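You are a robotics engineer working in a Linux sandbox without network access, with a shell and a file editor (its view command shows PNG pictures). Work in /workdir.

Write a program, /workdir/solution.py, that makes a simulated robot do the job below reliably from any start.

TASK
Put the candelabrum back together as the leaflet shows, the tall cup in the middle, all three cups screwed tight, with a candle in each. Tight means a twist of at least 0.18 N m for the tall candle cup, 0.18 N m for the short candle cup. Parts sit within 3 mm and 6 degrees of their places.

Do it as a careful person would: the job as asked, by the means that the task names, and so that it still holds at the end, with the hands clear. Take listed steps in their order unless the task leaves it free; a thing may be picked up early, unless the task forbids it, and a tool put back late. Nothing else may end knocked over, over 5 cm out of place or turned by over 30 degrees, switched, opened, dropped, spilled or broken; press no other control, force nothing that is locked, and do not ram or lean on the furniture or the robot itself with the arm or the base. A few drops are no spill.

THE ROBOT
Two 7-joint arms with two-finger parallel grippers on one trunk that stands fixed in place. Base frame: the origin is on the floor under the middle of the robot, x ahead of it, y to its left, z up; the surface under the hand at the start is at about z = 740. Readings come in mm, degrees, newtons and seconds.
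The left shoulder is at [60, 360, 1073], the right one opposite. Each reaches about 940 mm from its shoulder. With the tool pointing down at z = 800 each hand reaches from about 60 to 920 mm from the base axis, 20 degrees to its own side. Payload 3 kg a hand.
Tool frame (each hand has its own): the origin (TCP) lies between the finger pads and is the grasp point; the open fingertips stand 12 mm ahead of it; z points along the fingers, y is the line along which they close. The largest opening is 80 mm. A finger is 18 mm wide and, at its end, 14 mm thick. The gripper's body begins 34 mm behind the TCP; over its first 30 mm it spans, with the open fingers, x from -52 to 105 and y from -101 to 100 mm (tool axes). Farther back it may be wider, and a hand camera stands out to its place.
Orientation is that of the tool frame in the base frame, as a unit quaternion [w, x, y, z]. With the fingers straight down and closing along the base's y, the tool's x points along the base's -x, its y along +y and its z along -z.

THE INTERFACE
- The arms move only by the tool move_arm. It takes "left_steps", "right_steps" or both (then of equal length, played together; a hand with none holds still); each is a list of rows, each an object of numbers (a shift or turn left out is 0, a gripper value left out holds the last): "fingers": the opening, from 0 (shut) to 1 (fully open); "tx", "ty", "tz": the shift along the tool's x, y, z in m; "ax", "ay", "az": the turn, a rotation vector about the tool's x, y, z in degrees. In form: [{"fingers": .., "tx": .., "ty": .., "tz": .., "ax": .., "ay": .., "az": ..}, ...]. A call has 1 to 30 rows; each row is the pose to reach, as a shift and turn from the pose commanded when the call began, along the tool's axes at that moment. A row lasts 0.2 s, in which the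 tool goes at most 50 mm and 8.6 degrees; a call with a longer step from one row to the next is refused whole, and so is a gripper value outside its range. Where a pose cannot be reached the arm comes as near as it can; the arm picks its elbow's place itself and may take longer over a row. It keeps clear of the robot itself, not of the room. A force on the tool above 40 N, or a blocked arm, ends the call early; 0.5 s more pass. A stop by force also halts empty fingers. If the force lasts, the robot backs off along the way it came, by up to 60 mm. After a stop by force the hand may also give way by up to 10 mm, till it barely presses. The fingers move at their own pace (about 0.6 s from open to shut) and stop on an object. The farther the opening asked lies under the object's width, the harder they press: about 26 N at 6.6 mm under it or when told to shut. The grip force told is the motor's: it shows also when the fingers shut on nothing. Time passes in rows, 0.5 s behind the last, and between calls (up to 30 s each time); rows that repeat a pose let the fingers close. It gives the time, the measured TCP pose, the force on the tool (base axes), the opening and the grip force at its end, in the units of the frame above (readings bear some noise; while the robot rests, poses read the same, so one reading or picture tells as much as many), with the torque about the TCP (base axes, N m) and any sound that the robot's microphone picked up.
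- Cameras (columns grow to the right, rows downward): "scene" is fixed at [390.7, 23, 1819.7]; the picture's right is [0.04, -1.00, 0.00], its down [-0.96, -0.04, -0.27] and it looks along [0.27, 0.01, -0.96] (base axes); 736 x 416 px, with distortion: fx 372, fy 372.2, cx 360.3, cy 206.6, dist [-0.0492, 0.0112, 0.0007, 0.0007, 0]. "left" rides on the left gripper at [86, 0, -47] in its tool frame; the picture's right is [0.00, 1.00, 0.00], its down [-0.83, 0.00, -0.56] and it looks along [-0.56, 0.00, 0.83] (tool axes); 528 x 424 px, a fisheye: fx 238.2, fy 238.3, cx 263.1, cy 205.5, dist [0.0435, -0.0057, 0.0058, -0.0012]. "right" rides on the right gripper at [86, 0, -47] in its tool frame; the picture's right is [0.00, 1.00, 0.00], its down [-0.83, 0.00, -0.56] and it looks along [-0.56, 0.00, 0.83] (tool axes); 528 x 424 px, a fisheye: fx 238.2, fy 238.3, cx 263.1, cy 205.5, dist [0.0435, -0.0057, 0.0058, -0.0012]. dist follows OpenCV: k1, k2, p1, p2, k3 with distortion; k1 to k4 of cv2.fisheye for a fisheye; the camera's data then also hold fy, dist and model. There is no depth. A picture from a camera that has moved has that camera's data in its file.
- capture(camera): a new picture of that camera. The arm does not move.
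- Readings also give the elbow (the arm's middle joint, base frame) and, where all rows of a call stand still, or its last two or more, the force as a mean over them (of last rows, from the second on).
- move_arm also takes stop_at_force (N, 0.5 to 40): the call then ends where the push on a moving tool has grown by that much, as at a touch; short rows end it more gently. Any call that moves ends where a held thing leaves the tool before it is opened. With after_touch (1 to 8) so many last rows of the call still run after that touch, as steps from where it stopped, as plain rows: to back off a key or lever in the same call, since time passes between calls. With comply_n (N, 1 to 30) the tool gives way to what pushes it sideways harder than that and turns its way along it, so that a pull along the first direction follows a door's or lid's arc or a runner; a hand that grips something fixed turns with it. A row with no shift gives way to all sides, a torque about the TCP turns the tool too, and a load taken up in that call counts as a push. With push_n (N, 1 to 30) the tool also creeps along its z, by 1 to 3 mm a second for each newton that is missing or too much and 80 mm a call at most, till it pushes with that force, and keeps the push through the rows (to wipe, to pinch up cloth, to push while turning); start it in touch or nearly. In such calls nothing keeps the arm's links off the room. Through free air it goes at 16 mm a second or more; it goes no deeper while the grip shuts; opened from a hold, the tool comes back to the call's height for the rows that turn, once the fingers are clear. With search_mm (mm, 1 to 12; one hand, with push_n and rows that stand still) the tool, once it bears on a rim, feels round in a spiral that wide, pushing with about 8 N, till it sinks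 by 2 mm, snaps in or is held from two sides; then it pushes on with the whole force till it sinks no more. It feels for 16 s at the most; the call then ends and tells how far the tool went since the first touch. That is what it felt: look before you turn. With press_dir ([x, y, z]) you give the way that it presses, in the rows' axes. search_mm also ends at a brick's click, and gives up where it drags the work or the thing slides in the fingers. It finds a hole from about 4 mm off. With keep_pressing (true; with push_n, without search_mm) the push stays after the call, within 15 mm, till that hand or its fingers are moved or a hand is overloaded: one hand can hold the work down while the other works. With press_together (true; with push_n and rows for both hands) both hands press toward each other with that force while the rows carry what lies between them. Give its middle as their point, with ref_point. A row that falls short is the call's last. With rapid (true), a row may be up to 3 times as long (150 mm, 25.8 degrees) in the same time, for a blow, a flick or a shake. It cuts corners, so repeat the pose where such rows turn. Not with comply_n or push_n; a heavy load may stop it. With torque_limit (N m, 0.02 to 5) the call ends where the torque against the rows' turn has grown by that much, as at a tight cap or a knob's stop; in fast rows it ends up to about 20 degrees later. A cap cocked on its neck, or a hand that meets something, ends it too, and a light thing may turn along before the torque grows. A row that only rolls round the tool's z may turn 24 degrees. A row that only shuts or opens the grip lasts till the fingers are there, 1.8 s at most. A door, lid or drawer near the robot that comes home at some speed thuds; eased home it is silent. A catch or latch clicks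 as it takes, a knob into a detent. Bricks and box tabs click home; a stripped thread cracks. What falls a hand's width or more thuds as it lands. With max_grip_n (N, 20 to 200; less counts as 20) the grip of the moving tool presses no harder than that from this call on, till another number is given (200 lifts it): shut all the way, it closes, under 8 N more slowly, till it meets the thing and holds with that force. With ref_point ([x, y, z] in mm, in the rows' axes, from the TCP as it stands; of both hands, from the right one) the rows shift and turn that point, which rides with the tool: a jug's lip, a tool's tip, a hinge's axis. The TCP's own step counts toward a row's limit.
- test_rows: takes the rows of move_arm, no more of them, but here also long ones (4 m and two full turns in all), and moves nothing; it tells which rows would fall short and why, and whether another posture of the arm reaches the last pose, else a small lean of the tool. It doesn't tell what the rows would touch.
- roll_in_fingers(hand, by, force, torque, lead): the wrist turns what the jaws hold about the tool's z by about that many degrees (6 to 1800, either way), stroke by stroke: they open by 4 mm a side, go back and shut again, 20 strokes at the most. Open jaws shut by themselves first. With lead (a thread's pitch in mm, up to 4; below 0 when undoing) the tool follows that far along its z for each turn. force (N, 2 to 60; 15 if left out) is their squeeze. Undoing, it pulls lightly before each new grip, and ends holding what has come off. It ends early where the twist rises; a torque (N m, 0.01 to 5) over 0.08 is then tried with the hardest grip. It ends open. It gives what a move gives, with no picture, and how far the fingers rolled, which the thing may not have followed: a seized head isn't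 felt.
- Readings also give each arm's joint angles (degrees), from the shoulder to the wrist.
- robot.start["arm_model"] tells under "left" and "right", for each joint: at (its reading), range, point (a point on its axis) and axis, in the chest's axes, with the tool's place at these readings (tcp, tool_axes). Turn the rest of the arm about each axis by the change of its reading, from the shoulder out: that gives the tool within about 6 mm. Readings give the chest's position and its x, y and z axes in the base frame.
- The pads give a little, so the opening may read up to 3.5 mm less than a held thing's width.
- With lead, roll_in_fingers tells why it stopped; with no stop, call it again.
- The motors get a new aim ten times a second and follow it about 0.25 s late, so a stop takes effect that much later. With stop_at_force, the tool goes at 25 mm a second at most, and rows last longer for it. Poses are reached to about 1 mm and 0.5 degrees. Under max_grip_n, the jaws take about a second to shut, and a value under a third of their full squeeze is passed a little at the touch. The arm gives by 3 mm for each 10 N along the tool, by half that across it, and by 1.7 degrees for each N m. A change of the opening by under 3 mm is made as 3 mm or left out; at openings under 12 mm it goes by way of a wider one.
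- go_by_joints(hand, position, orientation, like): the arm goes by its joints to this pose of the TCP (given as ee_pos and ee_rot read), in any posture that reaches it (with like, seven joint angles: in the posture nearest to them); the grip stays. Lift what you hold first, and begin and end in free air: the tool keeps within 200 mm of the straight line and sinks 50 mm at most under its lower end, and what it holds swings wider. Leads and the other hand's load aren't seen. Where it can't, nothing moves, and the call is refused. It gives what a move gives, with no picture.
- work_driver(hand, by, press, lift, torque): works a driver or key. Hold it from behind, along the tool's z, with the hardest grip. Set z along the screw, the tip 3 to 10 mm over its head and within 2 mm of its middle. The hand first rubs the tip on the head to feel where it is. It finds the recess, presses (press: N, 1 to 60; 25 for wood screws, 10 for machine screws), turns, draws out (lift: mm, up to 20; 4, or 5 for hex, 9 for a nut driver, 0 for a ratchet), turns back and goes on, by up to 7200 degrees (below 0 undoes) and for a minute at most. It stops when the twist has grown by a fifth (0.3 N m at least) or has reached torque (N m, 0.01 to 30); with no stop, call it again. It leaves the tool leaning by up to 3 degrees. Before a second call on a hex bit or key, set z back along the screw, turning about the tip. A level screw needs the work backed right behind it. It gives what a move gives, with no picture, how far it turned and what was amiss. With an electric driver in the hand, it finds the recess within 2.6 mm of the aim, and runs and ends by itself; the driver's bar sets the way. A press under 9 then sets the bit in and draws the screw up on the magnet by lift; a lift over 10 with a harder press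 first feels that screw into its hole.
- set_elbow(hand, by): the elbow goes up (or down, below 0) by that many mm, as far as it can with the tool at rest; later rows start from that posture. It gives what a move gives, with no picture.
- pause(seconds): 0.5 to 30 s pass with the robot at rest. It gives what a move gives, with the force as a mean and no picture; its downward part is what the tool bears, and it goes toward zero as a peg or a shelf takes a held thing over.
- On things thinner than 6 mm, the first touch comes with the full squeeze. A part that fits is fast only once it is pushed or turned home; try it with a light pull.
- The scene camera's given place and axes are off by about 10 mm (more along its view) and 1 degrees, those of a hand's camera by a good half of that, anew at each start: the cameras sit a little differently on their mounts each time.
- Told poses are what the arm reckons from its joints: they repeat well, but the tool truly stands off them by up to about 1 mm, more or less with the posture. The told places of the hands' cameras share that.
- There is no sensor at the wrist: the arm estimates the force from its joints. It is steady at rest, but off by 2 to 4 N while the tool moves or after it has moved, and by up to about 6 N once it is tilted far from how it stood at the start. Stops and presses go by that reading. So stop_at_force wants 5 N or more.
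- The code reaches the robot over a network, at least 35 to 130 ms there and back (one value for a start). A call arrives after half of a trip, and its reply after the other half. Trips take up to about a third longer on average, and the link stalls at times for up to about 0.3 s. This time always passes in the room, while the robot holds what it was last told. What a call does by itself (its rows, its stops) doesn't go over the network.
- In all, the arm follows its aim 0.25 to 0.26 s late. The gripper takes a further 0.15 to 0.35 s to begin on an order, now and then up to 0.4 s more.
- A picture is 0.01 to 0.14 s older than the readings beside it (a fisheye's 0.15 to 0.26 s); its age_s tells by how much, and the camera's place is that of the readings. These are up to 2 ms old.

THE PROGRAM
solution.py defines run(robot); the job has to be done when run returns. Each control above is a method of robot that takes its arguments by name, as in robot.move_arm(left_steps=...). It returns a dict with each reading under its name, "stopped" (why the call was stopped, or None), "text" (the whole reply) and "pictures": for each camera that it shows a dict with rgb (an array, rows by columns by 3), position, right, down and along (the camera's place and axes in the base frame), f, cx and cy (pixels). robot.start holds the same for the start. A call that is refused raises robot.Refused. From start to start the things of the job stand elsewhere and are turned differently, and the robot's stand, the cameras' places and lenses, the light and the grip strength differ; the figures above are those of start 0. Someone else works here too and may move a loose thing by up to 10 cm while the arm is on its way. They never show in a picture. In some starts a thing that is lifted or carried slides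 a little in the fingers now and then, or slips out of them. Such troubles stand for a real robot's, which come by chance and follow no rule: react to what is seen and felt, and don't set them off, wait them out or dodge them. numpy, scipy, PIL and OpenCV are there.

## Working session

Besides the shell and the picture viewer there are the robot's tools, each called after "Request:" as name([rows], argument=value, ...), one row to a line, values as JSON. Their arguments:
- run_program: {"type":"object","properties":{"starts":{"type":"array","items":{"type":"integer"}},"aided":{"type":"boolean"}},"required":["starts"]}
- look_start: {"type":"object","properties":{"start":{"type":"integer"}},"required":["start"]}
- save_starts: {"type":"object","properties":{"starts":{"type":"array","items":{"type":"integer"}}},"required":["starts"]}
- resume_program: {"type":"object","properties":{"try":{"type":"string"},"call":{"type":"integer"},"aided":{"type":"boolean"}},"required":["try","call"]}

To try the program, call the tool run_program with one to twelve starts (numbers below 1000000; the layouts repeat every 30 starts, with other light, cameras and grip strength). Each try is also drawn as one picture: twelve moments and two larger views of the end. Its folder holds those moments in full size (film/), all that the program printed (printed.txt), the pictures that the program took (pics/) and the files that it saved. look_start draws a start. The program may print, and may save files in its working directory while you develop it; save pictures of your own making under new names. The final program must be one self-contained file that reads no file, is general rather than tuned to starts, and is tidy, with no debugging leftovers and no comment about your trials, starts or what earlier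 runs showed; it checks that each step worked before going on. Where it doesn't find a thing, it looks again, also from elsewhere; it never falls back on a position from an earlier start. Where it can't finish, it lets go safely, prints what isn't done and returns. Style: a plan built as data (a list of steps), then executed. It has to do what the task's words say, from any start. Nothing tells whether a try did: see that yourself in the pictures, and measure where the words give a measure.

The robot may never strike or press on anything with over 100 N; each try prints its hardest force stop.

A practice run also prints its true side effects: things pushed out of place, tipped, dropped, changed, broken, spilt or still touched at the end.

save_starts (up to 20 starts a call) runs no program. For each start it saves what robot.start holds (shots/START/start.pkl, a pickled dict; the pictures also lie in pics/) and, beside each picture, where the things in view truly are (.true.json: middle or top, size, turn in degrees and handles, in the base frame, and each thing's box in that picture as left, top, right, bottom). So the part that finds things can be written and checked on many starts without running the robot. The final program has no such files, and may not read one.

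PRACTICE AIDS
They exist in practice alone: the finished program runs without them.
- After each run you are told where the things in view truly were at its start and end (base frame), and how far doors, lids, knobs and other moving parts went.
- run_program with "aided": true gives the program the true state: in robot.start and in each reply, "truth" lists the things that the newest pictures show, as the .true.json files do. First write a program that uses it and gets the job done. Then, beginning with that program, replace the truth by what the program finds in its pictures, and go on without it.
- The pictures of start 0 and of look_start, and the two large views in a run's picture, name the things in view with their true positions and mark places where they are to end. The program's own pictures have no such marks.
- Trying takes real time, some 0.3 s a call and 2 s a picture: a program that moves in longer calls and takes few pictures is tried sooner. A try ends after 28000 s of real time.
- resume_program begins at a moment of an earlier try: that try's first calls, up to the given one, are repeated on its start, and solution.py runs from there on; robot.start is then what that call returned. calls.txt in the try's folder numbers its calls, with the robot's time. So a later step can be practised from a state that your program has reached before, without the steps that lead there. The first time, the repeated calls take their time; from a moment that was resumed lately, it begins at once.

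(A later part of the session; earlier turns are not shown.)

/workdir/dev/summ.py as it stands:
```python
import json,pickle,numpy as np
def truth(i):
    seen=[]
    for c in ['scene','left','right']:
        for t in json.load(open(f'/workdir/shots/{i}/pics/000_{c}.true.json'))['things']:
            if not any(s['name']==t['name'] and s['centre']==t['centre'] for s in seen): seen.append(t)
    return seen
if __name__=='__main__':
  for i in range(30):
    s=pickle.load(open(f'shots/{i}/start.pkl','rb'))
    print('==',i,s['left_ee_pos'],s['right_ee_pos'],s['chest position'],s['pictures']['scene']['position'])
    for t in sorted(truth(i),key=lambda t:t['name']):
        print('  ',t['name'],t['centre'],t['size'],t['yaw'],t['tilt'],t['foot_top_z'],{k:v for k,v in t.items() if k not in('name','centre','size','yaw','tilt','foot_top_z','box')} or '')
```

View /workdir/out/scenes0.png

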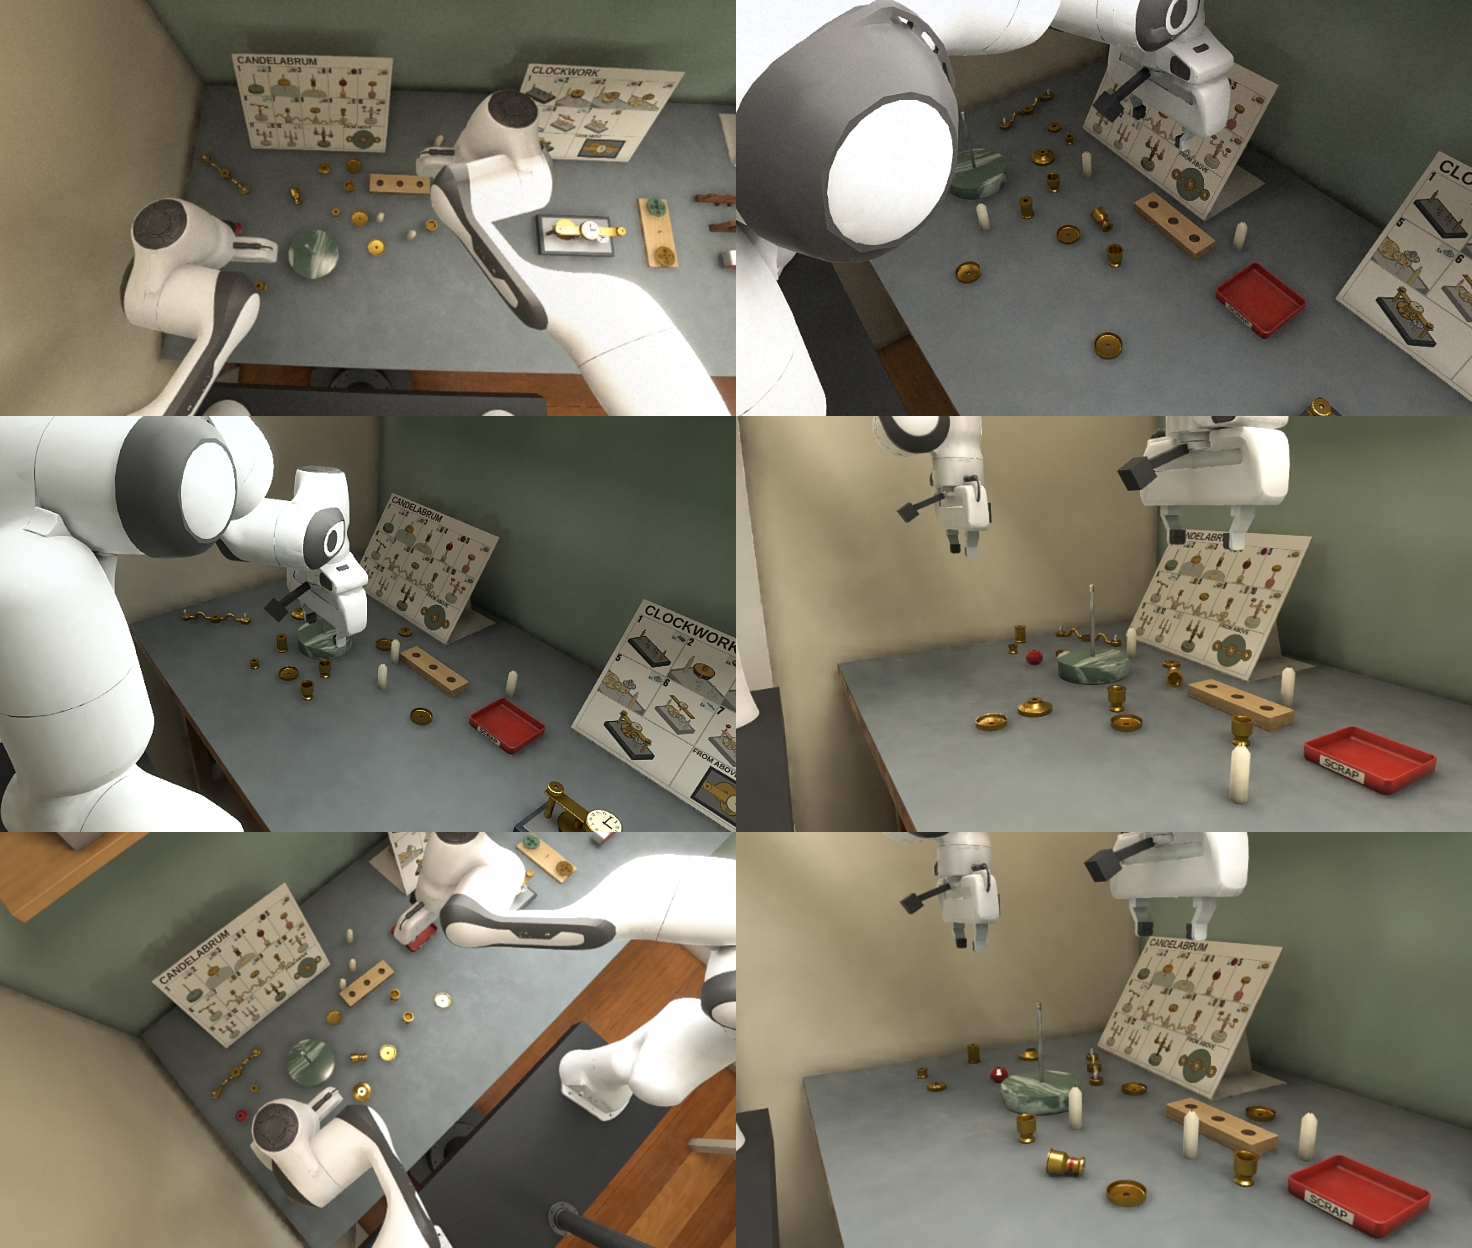

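```bash
cd /workdir; python3 - <<'E'
import sys; sys.path.insert(0,'dev')
from summ import *
from collections import defaultdict
D=defaultdict(list)
for i in range(30):
    T=truth(i)
    s=pickle.load(open(f'shots/{i}/start.pkl','rb'))
    b=[t for t in T if t['name']=='marble base'][0]
    c=[t for t in T if t['name']=='tall candle cup']
    a=[t for t in T if t['name']=='cross arm']
    print(i,len(T),'base',b['centre'][:2],'tall',c and (c[0]['centre'][:2],c[0]['yaw'],c[0]['tilt']),'arm',a and (a[0]['centre'][:2],a[0]['yaw']), 'L',s['left_ee_pos'],'R',s['right_ee_pos'])
    for t in T: D[t['name']].append(t)
for k,v in D.items():
    C=np.array([t['centre'] for t in v])
    print(k,len(v),C.min(0),C.max(0),set(tuple(t['size']) for t in v),set(t['tilt'] for t in v), 'maxr',np.hypot(C[:,0],C[:,1]).max())
E
```

```text
0 16 base [529.0, 154.0] tall ([700.0, 219.0], -158.0, 85) arm ([769.0, 448.0], 54.0) L [478.9, 277.5, 1084.4] R [660.7, -185.1, 1083.3]
1 16 base [508.0, 293.0] tall ([645.0, 4.0], -99.0, 85) arm ([742.0, 454.0], 16.0) L [511.2, 391.8, 1068.4] R [622.9, -159.5, 1085.7]
2 16 base [660.0, 215.0] tall ([783.0, 269.0], -113.0, 85) arm ([481.0, 487.0], -42.0) L [481.1, 424.9, 1086.4] R [480.1, -70.0, 1002.4]
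3 16 base [702.0, 250.0] tall ([798.0, 116.0], 52.0, 85) arm ([829.0, 485.0], 112.0) L [484.5, 343.6, 990.7] R [603.1, -161.0, 1029.4]
4 16 base [643.0, 221.0] tall ([558.0, 105.0], -126.0, 85) arm ([779.0, 405.0], 95.0) L [491.9, 323.1, 998.2] R [638.3, -195.1, 1057.2]
5 16 base [583.0, 273.0] tall ([493.0, 22.0], -43.0, 85) arm ([756.0, 372.0], -119.0) L [500.6, 368.2, 1015.5] R [607.4, -30.4, 1050.5]
6 16 base [660.0, 215.0] tall ([533.0, 243.0], 146.0, 85) arm ([831.0, 417.0], -100.0) L [512.4, 310.0, 1075.5] R [671.8, -163.8, 1084.2]
7 16 base [738.0, 257.0] tall ([851.0, 153.0], -70.0, 85) arm ([842.0, 487.0], -176.0) L [467.6, 352.3, 1011.5] R [407.6, -47.8, 1046.6]
8 16 base [649.0, 138.0] tall ([701.0, 9.0], -3.0, 85) arm ([732.0, 301.0], -11.0) L [508.2, 362.6, 1026.0] R [644.3, -207.9, 1046.4]
9 16 base [455.0, 275.0] tall ([707.0, 269.0], -86.0, 85) arm ([770.0, 426.0], -80.0) L [381.5, 393.4, 1042.7] R [407.3, -50.0, 1084.7]
10 16 base [603.0, 79.0] tall ([464.0, 282.0], 71.0, 85) arm ([740.0, 263.0], -9.0) L [446.1, 291.3, 1049.3] R [523.0, -187.6, 1011.2]
11 16 base [801.0, 192.0] tall ([649.0, 39.0], 110.0, 85) arm ([523.0, 375.0], 2.0) L [563.1, 392.5, 1063.9] R [653.2, -124.7, 1001.8]
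12 16 base [740.0, 87.0] tall ([377.0, 5.0], -58.0, 85) arm ([426.0, 318.0], -171.0) L [547.6, 335.4, 1037.5] R [594.0, -111.7, 996.3]
13 16 base [584.0, 214.0] tall ([598.0, 25.0], -175.0, 85) arm ([776.0, 299.0], -69.0) L [525.9, 312.0, 999.9] R [525.0, -97.8, 1046.7]
14 16 base [628.0, 184.0] tall ([511.0, 26.0], -64.0, 85) arm ([706.0, 432.0], 89.0) L [501.1, 304.2, 1051.9] R [559.1, -174.2, 1067.7]
15 16 base [790.0, 165.0] tall ([652.0, 162.0], -154.0, 85) arm ([802.0, 401.0], -111.0) L [454.9, 344.0, 1091.8] R [633.7, -219.0, 1019.6]
16 16 base [698.0, 183.0] tall ([666.0, 8.0], 15.0, 85) arm ([795.0, 442.0], -5.0) L [472.4, 272.8, 1040.2] R [620.4, -160.7, 1031.0]
17 16 base [604.0, 190.0] tall ([406.0, 4.0], 112.0, 85) arm ([615.0, 387.0], -175.0) L [523.2, 431.5, 1079.5] R [662.3, -163.1, 1002.6]
18 16 base [707.0, 179.0] tall ([591.0, 126.0], 78.0, 85) arm ([638.0, 361.0], 0.0) L [542.3, 433.7, 1023.7] R [407.2, -52.5, 1084.5]
19 16 base [605.0, 198.0] tall ([811.0, 205.0], 114.0, 85) arm ([780.0, 377.0], 85.0) L [566.2, 393.1, 994.5] R [535.8, -176.9, 989.9]
20 16 base [640.0, 350.0] tall ([620.0, 111.0], 170.0, 85) arm ([814.0, 499.0], -170.0) L [457.9, 356.0, 1026.2] R [632.0, -4.1, 1038.1]
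21 16 base [653.0, 171.0] tall ([773.0, 115.0], 176.0, 85) arm ([743.0, 354.0], -49.0) L [489.5, 336.3, 1043.9] R [481.3, -59.4, 1011.1]
22 16 base [616.0, 249.0] tall ([834.0, 159.0], -172.0, 85) arm ([808.0, 412.0], -90.0) L [524.0, 446.1, 1096.0] R [638.5, -137.7, 1014.6]
23 16 base [597.0, 231.0] tall ([695.0, 121.0], 163.0, 85) arm ([741.0, 437.0], 170.0) L [573.0, 375.5, 1092.0] R [562.2, -146.4, 1016.5]
24 16 base [721.0, 166.0] tall ([456.0, 148.0], 177.0, 85) arm ([777.0, 435.0], -88.0) L [431.9, 311.2, 1092.9] R [408.0, -43.4, 1095.8]
25 16 base [830.0, 110.0] tall ([621.0, -25.0], 31.0, 85) arm ([555.0, 286.0], 105.0) L [495.0, 318.4, 1013.3] R [642.6, -186.0, 1098.0]
26 16 base [602.0, 358.0] tall ([871.0, 138.0], 171.0, 85) arm ([838.0, 474.0], 176.0) L [589.3, 373.7, 1029.6] R [633.4, -141.0, 1042.0]
27 16 base [392.0, 207.0] tall ([662.0, 123.0], 92.0, 85) arm ([643.0, 399.0], -95.0) L [389.2, 342.0, 1028.2] R [532.0, -36.8, 1081.2]
28 16 base [610.0, 265.0] tall ([744.0, 242.0], -114.0, 85) arm ([664.0, 566.0], -22.0) L [497.9, 396.6, 1089.2] R [407.0, -55.7, 1090.9]
29 16 base [578.0, 169.0] tall ([737.0, 112.0], 73.0, 85) arm ([769.0, 414.0], 117.0) L [494.8, 235.5, 1068.9] R [515.4, -100.0, 1014.9]
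marble base 30 [392.  79. 829.] [830. 358. 829.] {(140.0, 140.0, 179.0)} {0} maxr 837.2574275573792
bell foot 30 [368.  39. 750.] [880. 558. 750.] {(56.0, 56.0, 20.0)} {0} maxr 959.3351864702972
fluted stem 30 [397.  53. 760.] [876. 612. 760.] {(27.0, 27.0, 40.0)} {0} maxr 1003.731039671485
ruby glass ball 30 [356. 176. 754.] [784. 620. 754.] {(36.0, 36.0, 28.0)} {0} maxr 940.3451493999424
beaded collar 30 [401.   6. 745.] [909. 539. 745.] {(36.0, 36.0, 10.0)} {0} maxr 945.7282907896961
cross arm 30 [426. 263. 753.] [842. 566. 753.] {(198.0, 30.0, 27.0)} {0} maxr 972.6936825126397
spool neck 30 [394.  84. 749.] [908. 557. 749.] {(21.0, 21.0, 18.0)} {0} maxr 990.1964451562125
drip pan 90 [ 361. -264.  745.] [859. 388. 745.] {(48.0, 48.0, 10.0)} {0} maxr 867.066894766488
dinner candle 90 [ 402. -240.  773.] [921. 321. 773.] {(20.0, 20.0, 66.0)} {0} maxr 930.2698533221422
tall candle cup 30 [377. -25. 755.] [871. 282. 755.] {(30.0, 30.0, 45.0)} {85} maxr 881.8645020636674
short candle cup 60 [ 453. -259.  758.] [919. 237. 758.] {(30.0, 30.0, 36.0)} {0} maxr 931.0005370567732
```

```bash
cd /workdir; cat > dev/lib0.py <<'E'
import numpy as np, cv2, pickle, time, os
from scipy.spatial.transform import Rotation as Rot
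def qmat(q): return Rot.from_quat([q[1],q[2],q[3],q[0]]).as_matrix()
def mquat(R):
    x,y,z,w=Rot.from_matrix(R).as_quat(); return [float(w),float(x),float(y),float(z)]
def rv(v): return Rot.from_rotvec(np.radians(v)).as_matrix()
DOWN=np.diag([-1.,1.,-1.])
def down(yaw=0,pitch=0): return rv([0,0,yaw])@rv([0,-pitch,0])@DOWN
class Bot:
    def __init__(s,robot):
        s.r=robot; s.last=robot.start
        s.cmd={h:s.meas(h) for h in('left','right')}
    def meas(s,h): return np.array(s.last[h+'_ee_pos'],float),qmat(s.last[h+'_ee_rot'])
    def rows(s,h,poses,fingers=None):
        p0,R0=s.cmd[h]; out=[]
        for p,R in poses:
            t=R0.T@(p-p0)/1000; a=np.degrees(Rot.from_matrix(R0.T@R).as_rotvec())
            d=dict(tx=t[0],ty=t[1],tz=t[2],ax=a[0],ay=a[1],az=a[2])
            if fingers is not None: d['fingers']=fingers
            out.append({k:float(v) for k,v in d.items()})
        return out
    def go(s,h,p,R=None,fingers=None,step=45,astep=8,**kw):
        p=np.array(p,float); p0,R0=s.cmd[h]; R=R0 if R is None else R
        w=Rot.from_matrix(R0.T@R).as_rotvec()
        n=max(1,int(np.ceil(max(np.linalg.norm(p-p0)/step,np.degrees(np.linalg.norm(w))/astep))))
        poses=[(p0+(p-p0)*k/n,R0@Rot.from_rotvec(w*k/n).as_matrix()) for k in range(1,n+1)]
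        while poses:
            ch,poses=poses[:20],poses[20:]
            s.last=s.r.move_arm(**{h+'_steps':s.rows(h,ch,fingers)},**kw)
            if s.last['stopped']:
                s.cmd[h]=s.meas(h); print('STOP',s.last['stopped']); break
            s.cmd[h]=ch[-1]
        return s.last
    def cap(s,h,name=None):
        r=s.r.capture(camera=h); p=r['pictures'][h]
        if name: pickle.dump({'pic':p,'read':{k:v for k,v in r.items() if k not in('pictures',)}},open(name+'.pkl','wb'))
        return p
E
cat dev/lib0.py > solution.py; cat >> solution.py <<'E'
def run(robot):
    b=Bot(robot)
    t=time.time()
    r=b.go('right',[450,-400,1080]); print(r['text'],list(r.keys()),r['pictures'].keys(),time.time()-t)
    for i,(p,pi) in enumerate([([800,230,1000],25),([830,330,1010],20),([830,130,1010],20),([800,330,900],25),([800,130,900],25)]):
        t=time.time()
        r=b.go('left',p,down(0,pi)); print(r['text'],time.time()-t)
        b.cap('left',f'leaf{i}'); print(time.time()-t)
E
```

```text
(no output)
```

Request:
run_program(starts=[0], aided=true)

```text
start 0: the program ran to its end; ended at 12 s after 11 calls; force stops 0; side effects: none; picture: runs/003_start0/film.png
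truly, at the start (base frame, mm): marble base middle [529.0, 154.0, 829.0], turned -101.0 degrees; bell foot middle [536.0, 308.0, 750.0], turned -102.0 degrees; fluted stem middle [433.0, 300.0, 760.0], turned 19.0 degrees; ruby glass ball middle [597.0, 389.0, 754.0], turned 13.0 degrees; beaded collar middle [797.0, 141.0, 745.0], turned 75.0 degrees; cross arm middle [769.0, 448.0, 753.0], turned 54.0 degrees; spool neck middle [657.0, 98.0, 749.0], turned 124.0 degrees; drip pan middle [641.0, 26.0, 745.0], turned -176.0 degrees; dinner candle middle [642.0, -32.0, 773.0], turned -163.0 degrees; drip pan middle [807.0, 51.0, 745.0], turned 31.0 degrees; dinner candle middle [592.0, -122.0, 773.0], turned -100.0 degrees; drip pan middle [558.0, -25.0, 745.0], turned -67.0 degrees; dinner candle middle [889.0, -207.0, 773.0], turned -148.0 degrees; tall candle cup middle [700.0, 219.0, 755.0], turned -158.0 degrees; short candle cup middle [733.0, 61.0, 758.0], turned -122.0 degrees; short candle cup middle [623.0, -181.0, 758.0], turned -133.0 degrees
truly, at the end (base frame, mm): marble base middle [529.0, 154.0, 829.0], turned -101.0 degrees; bell foot middle [536.0, 308.0, 750.0], turned -102.0 degrees; fluted stem middle [433.0, 300.0, 760.0], turned 19.0 degrees; ruby glass ball middle [597.0, 389.0, 754.0], turned 13.0 degrees; beaded collar middle [797.0, 141.0, 745.0], turned 75.0 degrees; cross arm middle [769.0, 448.0, 753.0], turned 54.0 degrees; spool neck middle [657.0, 98.0, 749.0], turned 124.0 degrees; drip pan middle [641.0, 26.0, 745.0], turned -176.0 degrees; dinner candle middle [642.0, -32.0, 773.0], turned -163.0 degrees; drip pan middle [807.0, 51.0, 745.0], turned 31.0 degrees; dinner candle middle [592.0, -122.0, 773.0], turned -100.0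 degrees; drip pan middle [558.0, -25.0, 745.0], turned -67.0 degrees; dinner candle middle [889.0, -207.0, 773.0], turned -148.0 degrees; tall candle cup middle [700.0, 219.0, 755.0], turned -158.0 degrees; short candle cup middle [733.0, 61.0, 758.0], turned -122.0 degrees; short candle cup middle [623.0, -181.0, 758.0], turned -133.0 degrees
est axes: [[1.0, 0.0, 0.0], [0.0, 1.0, 0.0002], [0.0, -0.0002, 1.0]] 1.4605002403259277
3.2961266040802
t: 7.0
left_ee_pos: [830.3, 131.1, 1009.5]
left_ee_rot: [0.172, -0.002, 0.985, 0.003]
left_ft_force: [0.6, 1.3, -0.7]
left_ft_torque: [-0.1, -0.03, 0.03]
left_gripper_width: 80.0
left_gripper_force: 0.0
left_joint angles: [14.1, 41.1, 4.8, 72.9, -12.6, 47.8, 24.4]
left_elbow: [319.9, 286.9, 1256.7]
right_ee_pos: [450.0, -399.5, 1080.3]
right_ee_rot: [0.0, 0.0, 1.0, -0.001]
right_ft_force: [2.2, 2.4, 2.3]
right_ft_torque: [-0.2, 0.25, 0.04]
right_gripper_width: 80.0
right_gripper_force: 0.1
right_joint angles: [1.5, -28.1, -6.7, 145.3, -3.6, 62.6, -2.7]
right_elbow: [-16.0, -372.1, 1390.0]
left joints allow a turn about the tool's z of: [250.0, -110.0]
chest position: [0.1, 0.1, 1073.1]
chest axes: [[1.0, 0.0, 0.0], [0.0, 1.0, -0.0002], [0.0, 0.0002, 1.0]] 1.5945923328399658
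2.810986280441284
t: 9.6
left_ee_pos: [799.5, 329.3, 900.1]
left_ee_rot: [0.215, -0.001, 0.977, 0.0]
left_ft_force: [1.4, 0.3, 0.0]
left_ft_torque: [-0.05, 0.07, 0.08]
left_gripper_width: 80.0
left_gripper_force: 0.1
left_joint angles: [-2.4, 36.4, 4.7, 101.2, -10.6, 17.9, 10.2]
left_elbow: [313.9, 363.9, 1278.0]
right_ee_pos: [450.1, -399.6, 1080.1]
right_ee_rot: [0.0, 0.001, 1.0, -0.001]
right_ft_force: [0.6, 2.6, 0.0]
right_ft_torque: [-0.26, 0.21, -0.15]
right_gripper_width: 80.0
right_gripper_force: 0.0
right_joint angles: [1.5, -28.1, -6.7, 145.3, -3.6, 62.6, -2.7]
right_elbow: [-16.0, -372.1, 1390.0]
left joints allow a turn about the tool's z of: [250.0, -150.0]
chest position: [0.1, -0.1, 1073.1]
chest axes: [[1.0, 0.0, 0.0], [0.0, 1.0, 0.0], [0.0, 0.0, 1.0]] 2.9068493843078613
4.228652715682983
t: 12.0
left_ee_pos: [799.7, 132.1, 899.3]
left_ee_rot: [0.215, -0.001, 0.977, 0.0]
left_ft_force: [1.7, 1.0, 1.0]
left_ft_torque: [-0.08, -0.02, -0.08]
left_gripper_width: 80.0
left_gripper_force: 0.1
left_joint angles: [19.2, 41.9, -2.2, 90.5, -14.6, 24.6, 30.0]
left_elbow: [318.1, 273.1, 1253.1]
right_ee_pos: [450.1, -399.5, 1080.2]
right_ee_rot: [0.0, 0.0, 1.0, 0.0]
right_ft_force: [3.0, 1.3, 0.9]
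right_ft_torque: [-0.19, 0.43, 0.09]
right_gripper_width: 80.0
right_gripper_force: 0.1
right_joint angles: [1.5, -28.1, -6.7, 145.3, -3.6, 62.6, -2.7]
right_elbow: [-16.0, -372.1, 1390.0]
left joints allow a turn about the tool's z of: [260.0, -130.0]
chest position: [0.1, -0.2, 1073.1]
chest axes: [[1.0, 0.0, 0.0], [0.0, 1.0, 0.0], [0.0, 0.0, 1.0]] 2.7767083644866943
4.562557697296143
```

```bash
cd /workdir; ls -R runs/003_start0 | head -60; head -c 1800 runs/003_start0/printed.txt; cat runs/003_start0/calls.txt | cut -c1-200; python3 - <<'E'
import pickle,cv2,glob,numpy as np
ims=[]
for i in range(5):
    f=glob.glob(f'runs/003_start0/**/leaf{i}.pkl',recursive=True)[0]
    p=pickle.load(open(f,'rb'))['pic']
    ims.append(cv2.resize(p['rgb'][::-1,::-1,::-1],None,fx=1.5,fy=1.5,interpolation=cv2.INTER_CUBIC))
cv2.imwrite('out/a.png',np.vstack([np.hstack(ims[1:3]),np.hstack(ims[3:5])]))
E
```

```text
runs/003_start0:
calls.txt
film
film.png
leaf0.pkl
leaf1.pkl
leaf2.pkl
leaf3.pkl
leaf4.pkl
pics
printed.txt
solution.py

runs/003_start0/film:
00_0s.png
01_0s.png
02_5s.png
03_5s.png
04_5s.png
05_5s.png
06_12s.png
07_12s.png
08_12s.png
09_12s.png
10_12s.png
11_12s.png

runs/003_start0/pics:
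000_left.json
000_left.png
000_right.json
000_right.png
000_scene.json
000_scene.png
003_left.json
003_left.png
006_left.json
006_left.png
008_left.json
008_left.png
010_left.json
010_left.png
013_left.json
013_left.png
t: 2.0
left_ee_pos: [479.0, 277.6, 1084.0]
left_ee_rot: [-0.001, 0.001, 1.0, 0.0]
left_ft_force: [1.0, -1.3, 0.0]
left_ft_torque: [0.12, 0.17, 0.02]
left_gripper_width: 80.0
left_gripper_force: 0.2
left_joint angles: [4.3, -21.7, 6.4, 139.3, 2.6, 62.4, 8.9]
left_elbow: [19.0, 354.0, 1397.1]
right_ee_pos: [449.6, -400.0, 1079.9]
right_ee_rot: [0.002, 0.0, 1.0, 0.001]
right_ft_force: [1.7, 3.1, 0.7]
right_ft_torque: [-0.16, 0.47, 0.05]
right_gripper_width: 80.0
right_gripper_force: 0.1
right_joint angles: [1.5, -28.3, -6.9, 145.6, -3.5, 62.4, -2.9]
right_elbow: [-17.0, -372.0, 1389.9]
right joints allow a turn about the tool's z of: [180.0, -250.0]
chest position: [0.4, 0.1, 1073.1]
chest axes: [[1.0, -0.0001, -0.0003], [0.0001, 1.0, -0.0001], [0.0003, 0.0001, 1.0]] ['stopped', 'text', 't', 'left_ee_pos', 'left_ee_rot', 'left_ft_force', 'left_ft_torque', 'left_gripper_width', 'left_gripper_force', 'left_joint angles', 'left_elbow', 'right_ee_pos', 'right_ee_rot', 'right_ft_force', 'right_ft_torque', 'right_gripper_width', 'right_gripper_force', 'right_joint angles', 'right_elbow', "right joints allow a turn about the tool's z of", 'chest position', 'chest axes', 'truth', 'pictures'] dict_keys([]) 2.083286762237549
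t: 4.1
left_ee_pos: [799.0, 230.5, 999.7]
left_ee_rot: [0.215, -0.001, 0.977, 0.001]
left_ft_force: [0.2, 0.8, 1.2]
left_ft_torque: [-0.09, -0.04, -0.13]
left_gripper_width: 80.0
left_gripper_force: 0.1
left_joint angles: [6.2, 29.1, 4.6, 96.5, -12.8, 30.5, 19.5]
left_elbow: [284.1, 329.2, 1309.1]
right_ee_pos: [449.7, -399.8, 1080.3]
right_ee_rot: [0.001, 0.001, 1.0, -0.001]
right_ft_force: [-0.1, 2.2, -0.5]
right_ft_torque: [-0.1, 0.14, 0.06]
right_gripper_width: 80.0
right_gripper_force: 0.1
right_joint angles: [1.5, -28.1, -6.7, 145.3, -3.6, 62.6, -2.7]
righ1 2.0 s move_arm
2 4.1 s move_arm
3 4.2 s capture
4 5.4 s move_arm
5 5.4 s capture
6 7.0 s move_arm
7 7.0 s capture
8 9.6 s move_arm
9 9.6 s capture
10 12.0 s move_arm
11 12.1 s capture
```

View /workdir/out/a.png

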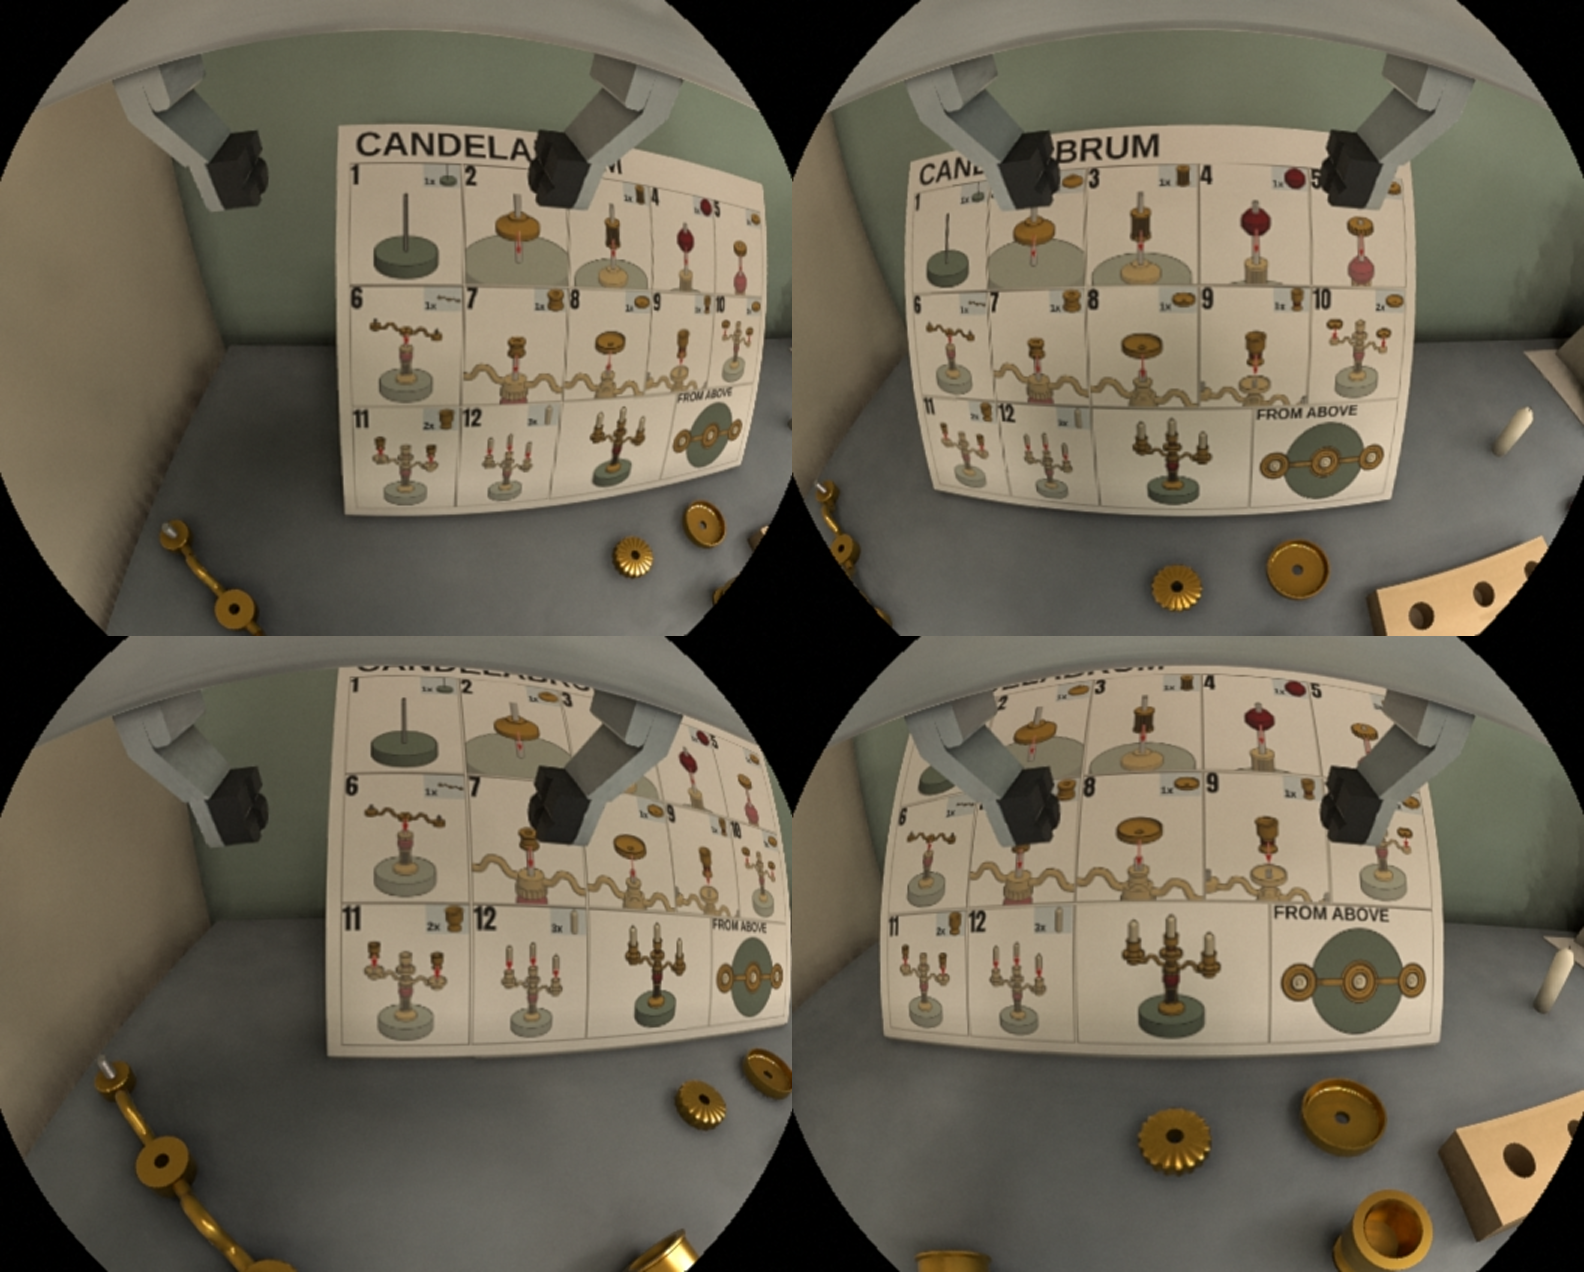

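```bash
cd /workdir; cat dev/lib0.py > solution.py; cat >> solution.py <<'E'
CAM=np.array([86,0,-47.])
def look(b,h,target,yaw,pitch,d,name):
    R=down(yaw,pitch)
    dirn=np.array([-0.72,0,0.69])
    p=np.array(target)-R@(CAM+dirn*d)
    print(name,p.round())
    r=b.go(h,p,R); print(np.round(np.array(r[h+'_ee_pos'])-p,1))
    b.cap(h,name)
def run(robot):
    b=Bot(robot)
    b.go('right',[500,-330,1080])
    b.go('left',[500,100,1050],down(0))
    R=down(90,50)
    b.go('right',[500,-130,1090],R); b.cap('right','hand0')
    b.go('left',[500,100,1050],down(90));b.cap('right','hand1')
    b.go('left',[500,100,1050],down(45));b.cap('right','hand2')
    b.go('left',[500,300,1050],down(0))
    b.go('right',[500,-330,1080],down(0))
    # rod top
    b.go('left',[529,154,1000],down(-60,0)); b.cap('left','rod0')
    b.go('left',[529,154,935],down(-60,0)); b.cap('left','rod1')
    b.go('left',[529,154,935],down(-60,-25)); b.cap('left','rod2')
    b.go('left',[529,154,1000],down(0,0))
    for nm,(x,y,z),yaw in [('bell',(536,308,775),-90),('stem',(433,300,797),-90),('ball',(597,389,785),0),('arm',(769,448,775),-36),('armend',(769-50,448-69,785),-36),('tall',(700,219,790),-68),('collar',(797,141,775),-30),('short',(733,61,795),-30)]:
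        p=b.cmd['left'][0]
        b.go('left',[p[0],p[1],980],down(yaw,0)); b.go('left',[x,y,980])
        b.go('left',[x,y,z+15]); b.cap('left',nm+'0')
    p=b.cmd['left'][0]
    b.go('left',[p[0],p[1],980]);b.go('left',[600,400,1000],down(0))
    for nm,(x,y,z),yaw in [('candle',(592,-122,825),0),('pan',(558,-25,790),0),('short2',(623,-181,800),0)]:
        p=b.cmd['right'][0]
        b.go('right',[p[0],p[1],900],down(yaw,0)); b.go('right',[x,y,900])
        b.go('right',[x,y,z]); b.cap('right',nm+'0')
E
```

```text
(no output)
```

Request:
run_program(starts=[0])

```text
start 0: the program ran to its end; ended at 78 s after 63 calls; force stops 0; side effects: none; picture: runs/004_start0/film.png
truly, at the start (base frame, mm): marble base middle [529.0, 154.0, 829.0], turned -101.0 degrees; bell foot middle [536.0, 308.0, 750.0], turned -102.0 degrees; fluted stem middle [433.0, 300.0, 760.0], turned 19.0 degrees; ruby glass ball middle [597.0, 389.0, 754.0], turned 13.0 degrees; beaded collar middle [797.0, 141.0, 745.0], turned 75.0 degrees; cross arm middle [769.0, 448.0, 753.0], turned 54.0 degrees; spool neck middle [657.0, 98.0, 749.0], turned 124.0 degrees; drip pan middle [641.0, 26.0, 745.0], turned -176.0 degrees; dinner candle middle [642.0, -32.0, 773.0], turned -163.0 degrees; drip pan middle [807.0, 51.0, 745.0], turned 31.0 degrees; dinner candle middle [592.0, -122.0, 773.0], turned -100.0 degrees; drip pan middle [558.0, -25.0, 745.0], turned -67.0 degrees; dinner candle middle [889.0, -207.0, 773.0], turned -148.0 degrees; tall candle cup middle [700.0, 219.0, 755.0], turned -158.0 degrees; short candle cup middle [733.0, 61.0, 758.0], turned -122.0 degrees; short candle cup middle [623.0, -181.0, 758.0], turned -133.0 degrees
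truly, at the end (base frame, mm): marble base middle [529.0, 154.0, 829.0], turned -101.0 degrees; bell foot middle [536.0, 308.0, 750.0], turned -102.0 degrees; fluted stem middle [433.0, 300.0, 760.0], turned 19.0 degrees; ruby glass ball middle [597.0, 389.0, 754.0], turned 13.0 degrees; beaded collar middle [797.0, 141.0, 745.0], turned 75.0 degrees; cross arm middle [769.0, 448.0, 753.0], turned 54.0 degrees; spool neck middle [657.0, 98.0, 749.0], turned 124.0 degrees; drip pan middle [641.0, 26.0, 745.0], turned -176.0 degrees; dinner candle middle [642.0, -32.0, 773.0], turned -163.0 degrees; drip pan middle [807.0, 51.0, 745.0], turned 31.0 degrees; dinner candle middle [592.0, -122.0, 773.0], turned -100.0 degrees; drip pan middle [558.0, -25.0, 745.0], turned -67.0 degrees; dinner candle middle [889.0, -207.0, 773.0], turned -148.0 degrees; tall candle cup middle [700.0, 219.0, 755.0], turned -158.0 degrees; short candle cup middle [733.0, 61.0, 758.0], turned -122.0 degrees; short candle cup middle [623.0, -181.0, 758.0], turned -133.0 degrees
```

```bash
cd /workdir; cat > dev/mont.py <<'E'
import pickle,cv2,glob,numpy as np,sys
def load(run,n): return pickle.load(open(f'/workdir/runs/{run}/{n}.pkl','rb'))['pic']
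def mont(ims,cols,out='/workdir/out/a.png'):
    h=max(i.shape[0] for i in ims); w=max(i.shape[1] for i in ims)
    rows=(len(ims)+cols-1)//cols
    W=np.zeros((rows*h,cols*w,3),np.uint8)
    for k,i in enumerate(ims): W[k//cols*h:k//cols*h+i.shape[0],k%cols*w:k%cols*w+i.shape[1]]=i
    cv2.imwrite(out,W)
def crop(p,box=None,s=1,label=None):
    im=p['rgb'][:,:,::-1]
    if box: im=im[box[1]:box[3],box[0]:box[2]]
    im=cv2.resize(np.ascontiguousarray(im[::-1,::-1]),None,fx=s,fy=s,interpolation=cv2.INTER_CUBIC)
    if label: cv2.putText(im,label,(4,14),0,0.5,(0,255,255),1)
    return im
E
python3 - <<'E'
import sys; sys.path.insert(0,'dev')
from mont import *
r='004_start0'
mont([crop(load(r,n),label=n) for n in['hand0','hand1','hand2']],3)
mont([crop(load(r,n),(164,90,364,290),2,n) for n in 'rod0 rod1 rod2 bell0 stem0 ball0 arm0 armend0 tall0 collar0 short0 candle0 pan0 short20'.split()],4,'out/b.png')
E
```

```text
(no output)
```

View /workdir/out/a.png

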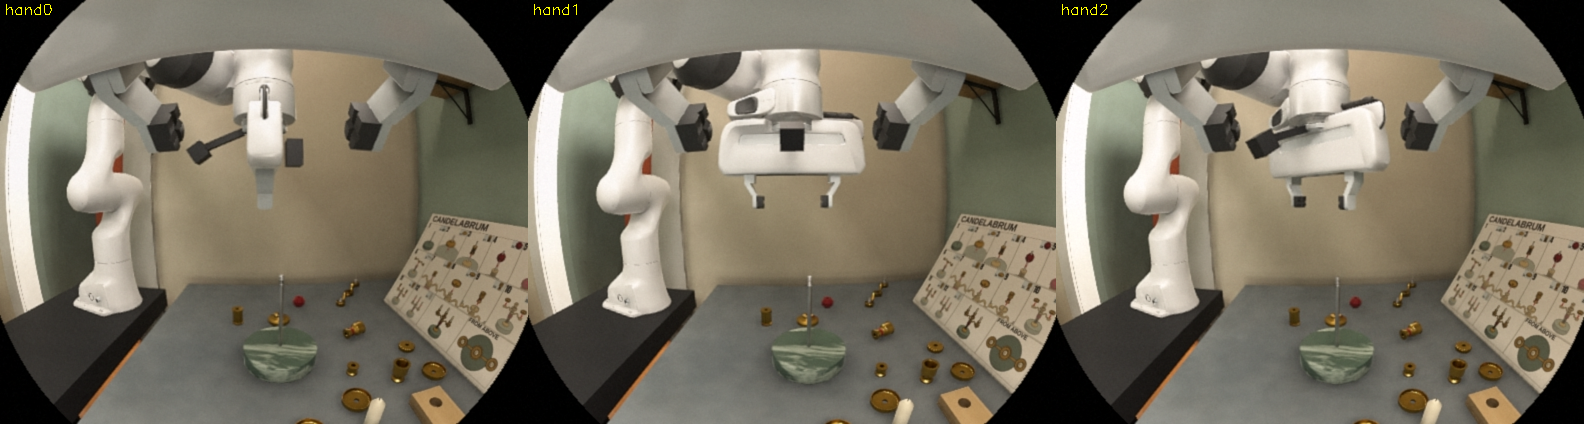

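View /workdir/out/b.png

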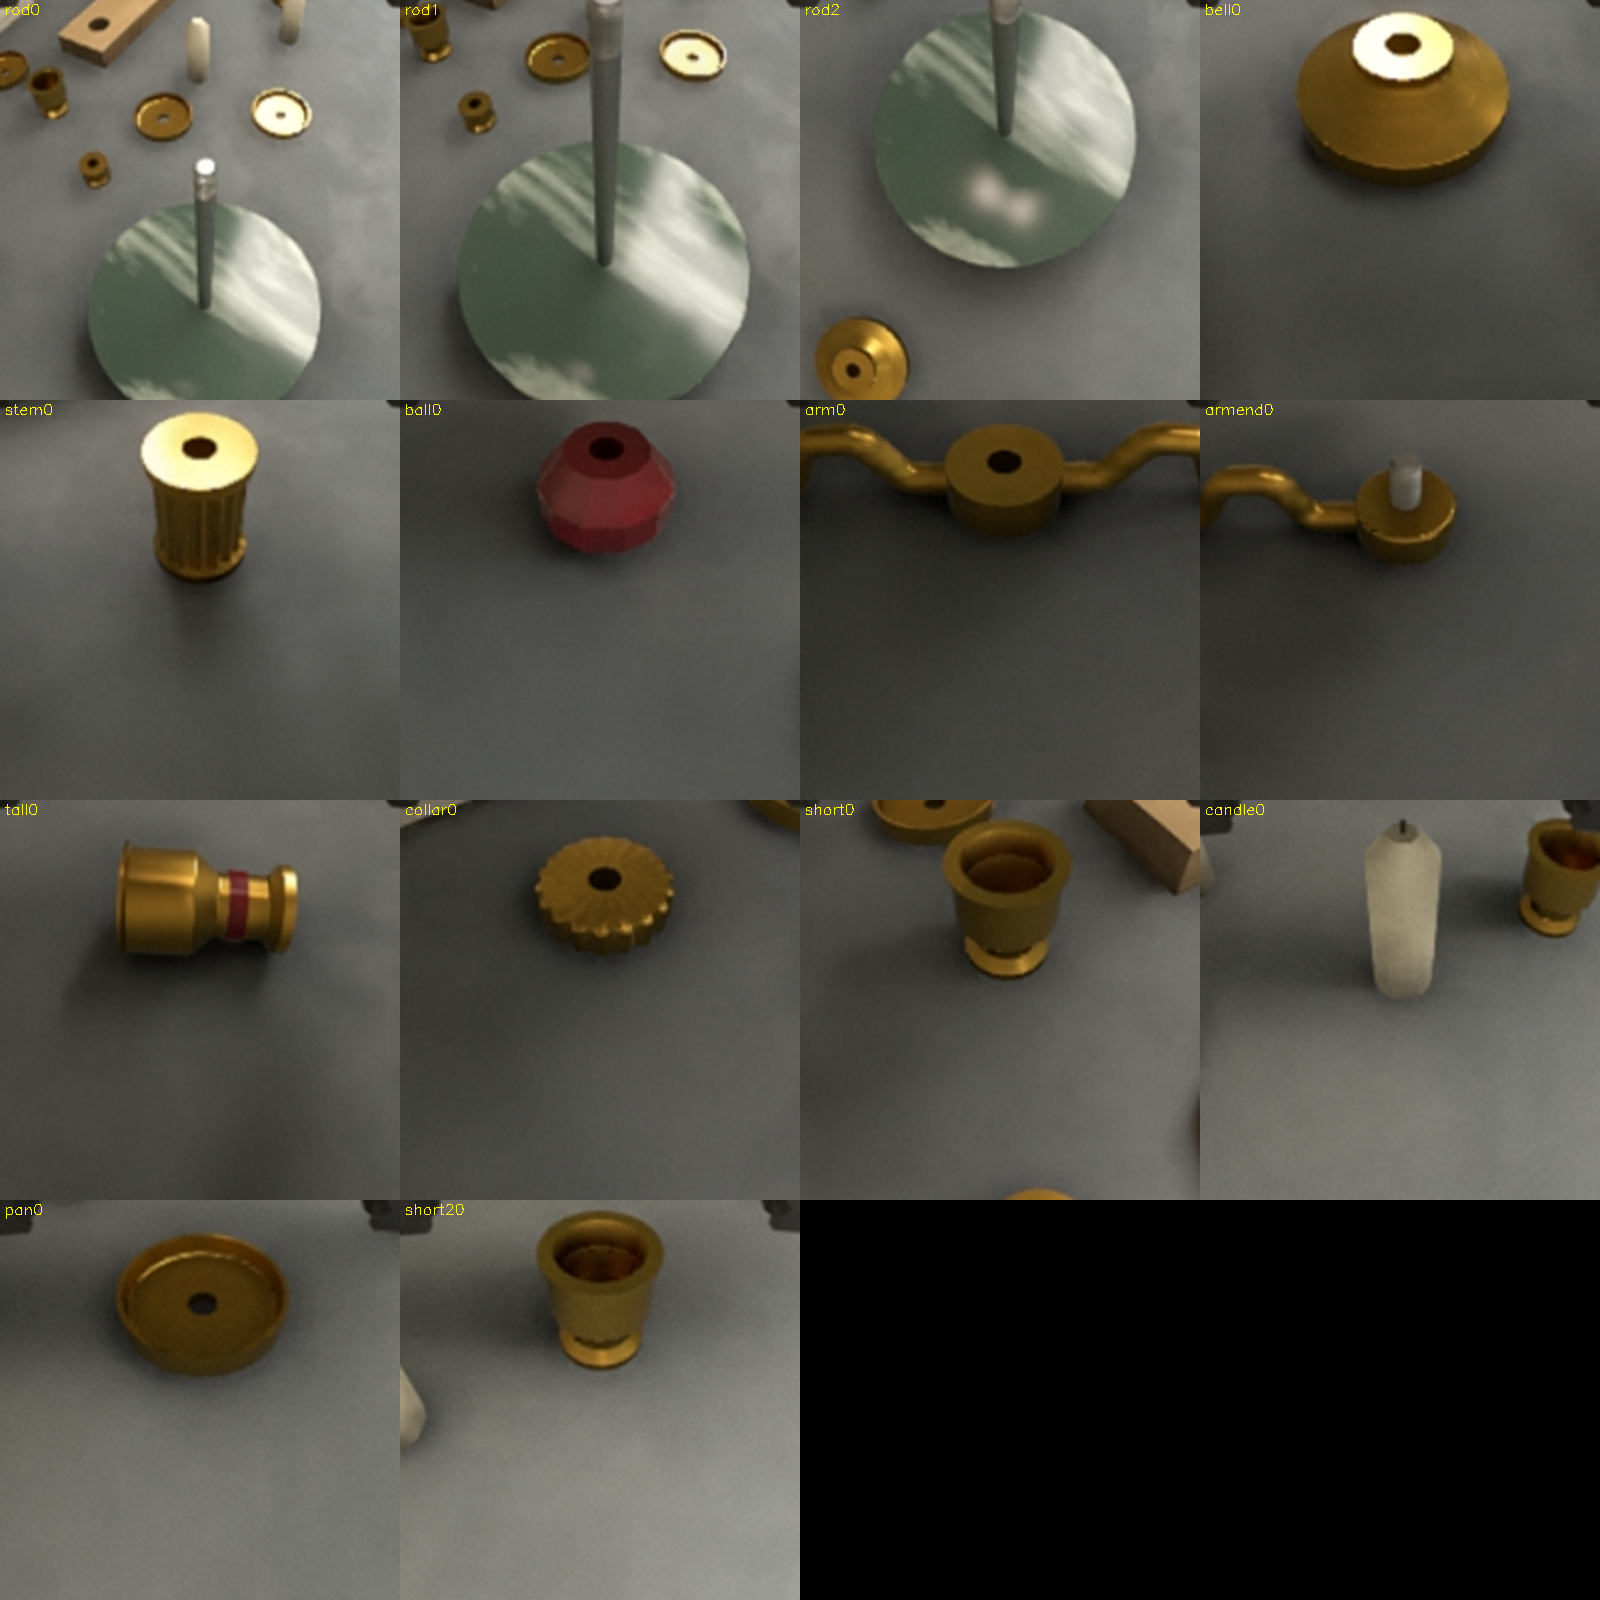

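```bash
cd /workdir; cat >> dev/lib0.py <<'E'
def brief(b,h,tag=''):
    r=b.last
    extra=[l for l in r['text'].split('\n') if not l.startswith(('left','right','chest','t:'))]
    print(tag,'t',r['t'],'pos',r[h+'_ee_pos'],'F',r[h+'_ft_force'],'T',r[h+'_ft_torque'],'w',r[h+'_gripper_width'],r[h+'_gripper_force'],'stop',r['stopped'],extra)
def sync(b,h): b.cmd[h]=b.meas(h)
def grip(b,h,f,**kw):
    b.last=b.r.move_arm(**{h+'_steps':[{'fingers':f}]},**kw); return b.last
def tr(r,name): return [t for t in r['truth'] if t['name']==name]
def show(b,names=None):
    r=b.r.capture(camera='scene')
    for t in r['truth']:
        if names is None or t['name'] in names: print('   ',t['name'],t['centre'],t['yaw'],t['tilt'],t['foot_top_z'],{k:v for k,v in t.items() if k not in('name','centre','size','yaw','tilt','foot_top_z','box')} or '')
E
cat dev/lib0.py > solution.py; cat >> solution.py <<'E'
def run(robot):
    b=Bot(robot); h='left'
    b.go('right',[450,-400,1080])
    base=np.array([529,154.])
    for name,xy,zg,w,yaw in [('bell foot',(536,308),753.5,56,-90),('fluted stem',(433,300),778,27,-90),('ruby glass ball',(597,389),758,36,0),('beaded collar',(797,141),753.5,36,0),('cross arm',(769,448),753.5,30,54),('spool neck',(657,98),757,21,-25)]:
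        p=b.cmd[h][0]
        b.go(h,[p[0],p[1],1000]); b.go(h,[*xy,1000],down(yaw),fingers=min(1,(w+20)/80))
        b.go(h,[*xy,zg+40]); b.go(h,[*xy,zg],step=15); brief(b,h,name+' down')
        grip(b,h,0); brief(b,h,'grip')
        b.go(h,[*xy,1000]); b.cap(h,name.split()[-1]+'_held')
        bottom=zg-740
        b.go(h,[*base,1000],down(0 if name!='cross arm' else 0))
        b.go(h,[*base,919+bottom+20]); b.cap(h,name.split()[-1]+'_over')
        b.go(h,[*base,919+bottom+4]); brief(b,h,'above')
        b.go(h,[*base,919+bottom-12],step=3,stop_at_force=6); brief(b,h,'insert')
        if b.last['stopped']:
            b.last=robot.move_arm(left_steps=[{}]*3,push_n=6,search_mm=4); sync(b,h); brief(b,h,'search')
        p=b.cmd[h][0]
        b.go(h,[p[0],p[1],919-28],step=6,stop_at_force=8); brief(b,h,'deep')
        b.cap(h,name.split()[-1]+'_in')
        grip(b,h,min(1,(w+20)/80)); brief(b,h,'open')
        p=b.cmd[h][0]
        b.go(h,[p[0],p[1],1000]); brief(b,h,'up')
        r=robot.capture(camera=h)
        print([ (t['name'],t['centre'],t['tilt'],t['foot_top_z']) for t in r['truth'] if t['name'] in(name,'marble base')])
E
```

```text
(no output)
```

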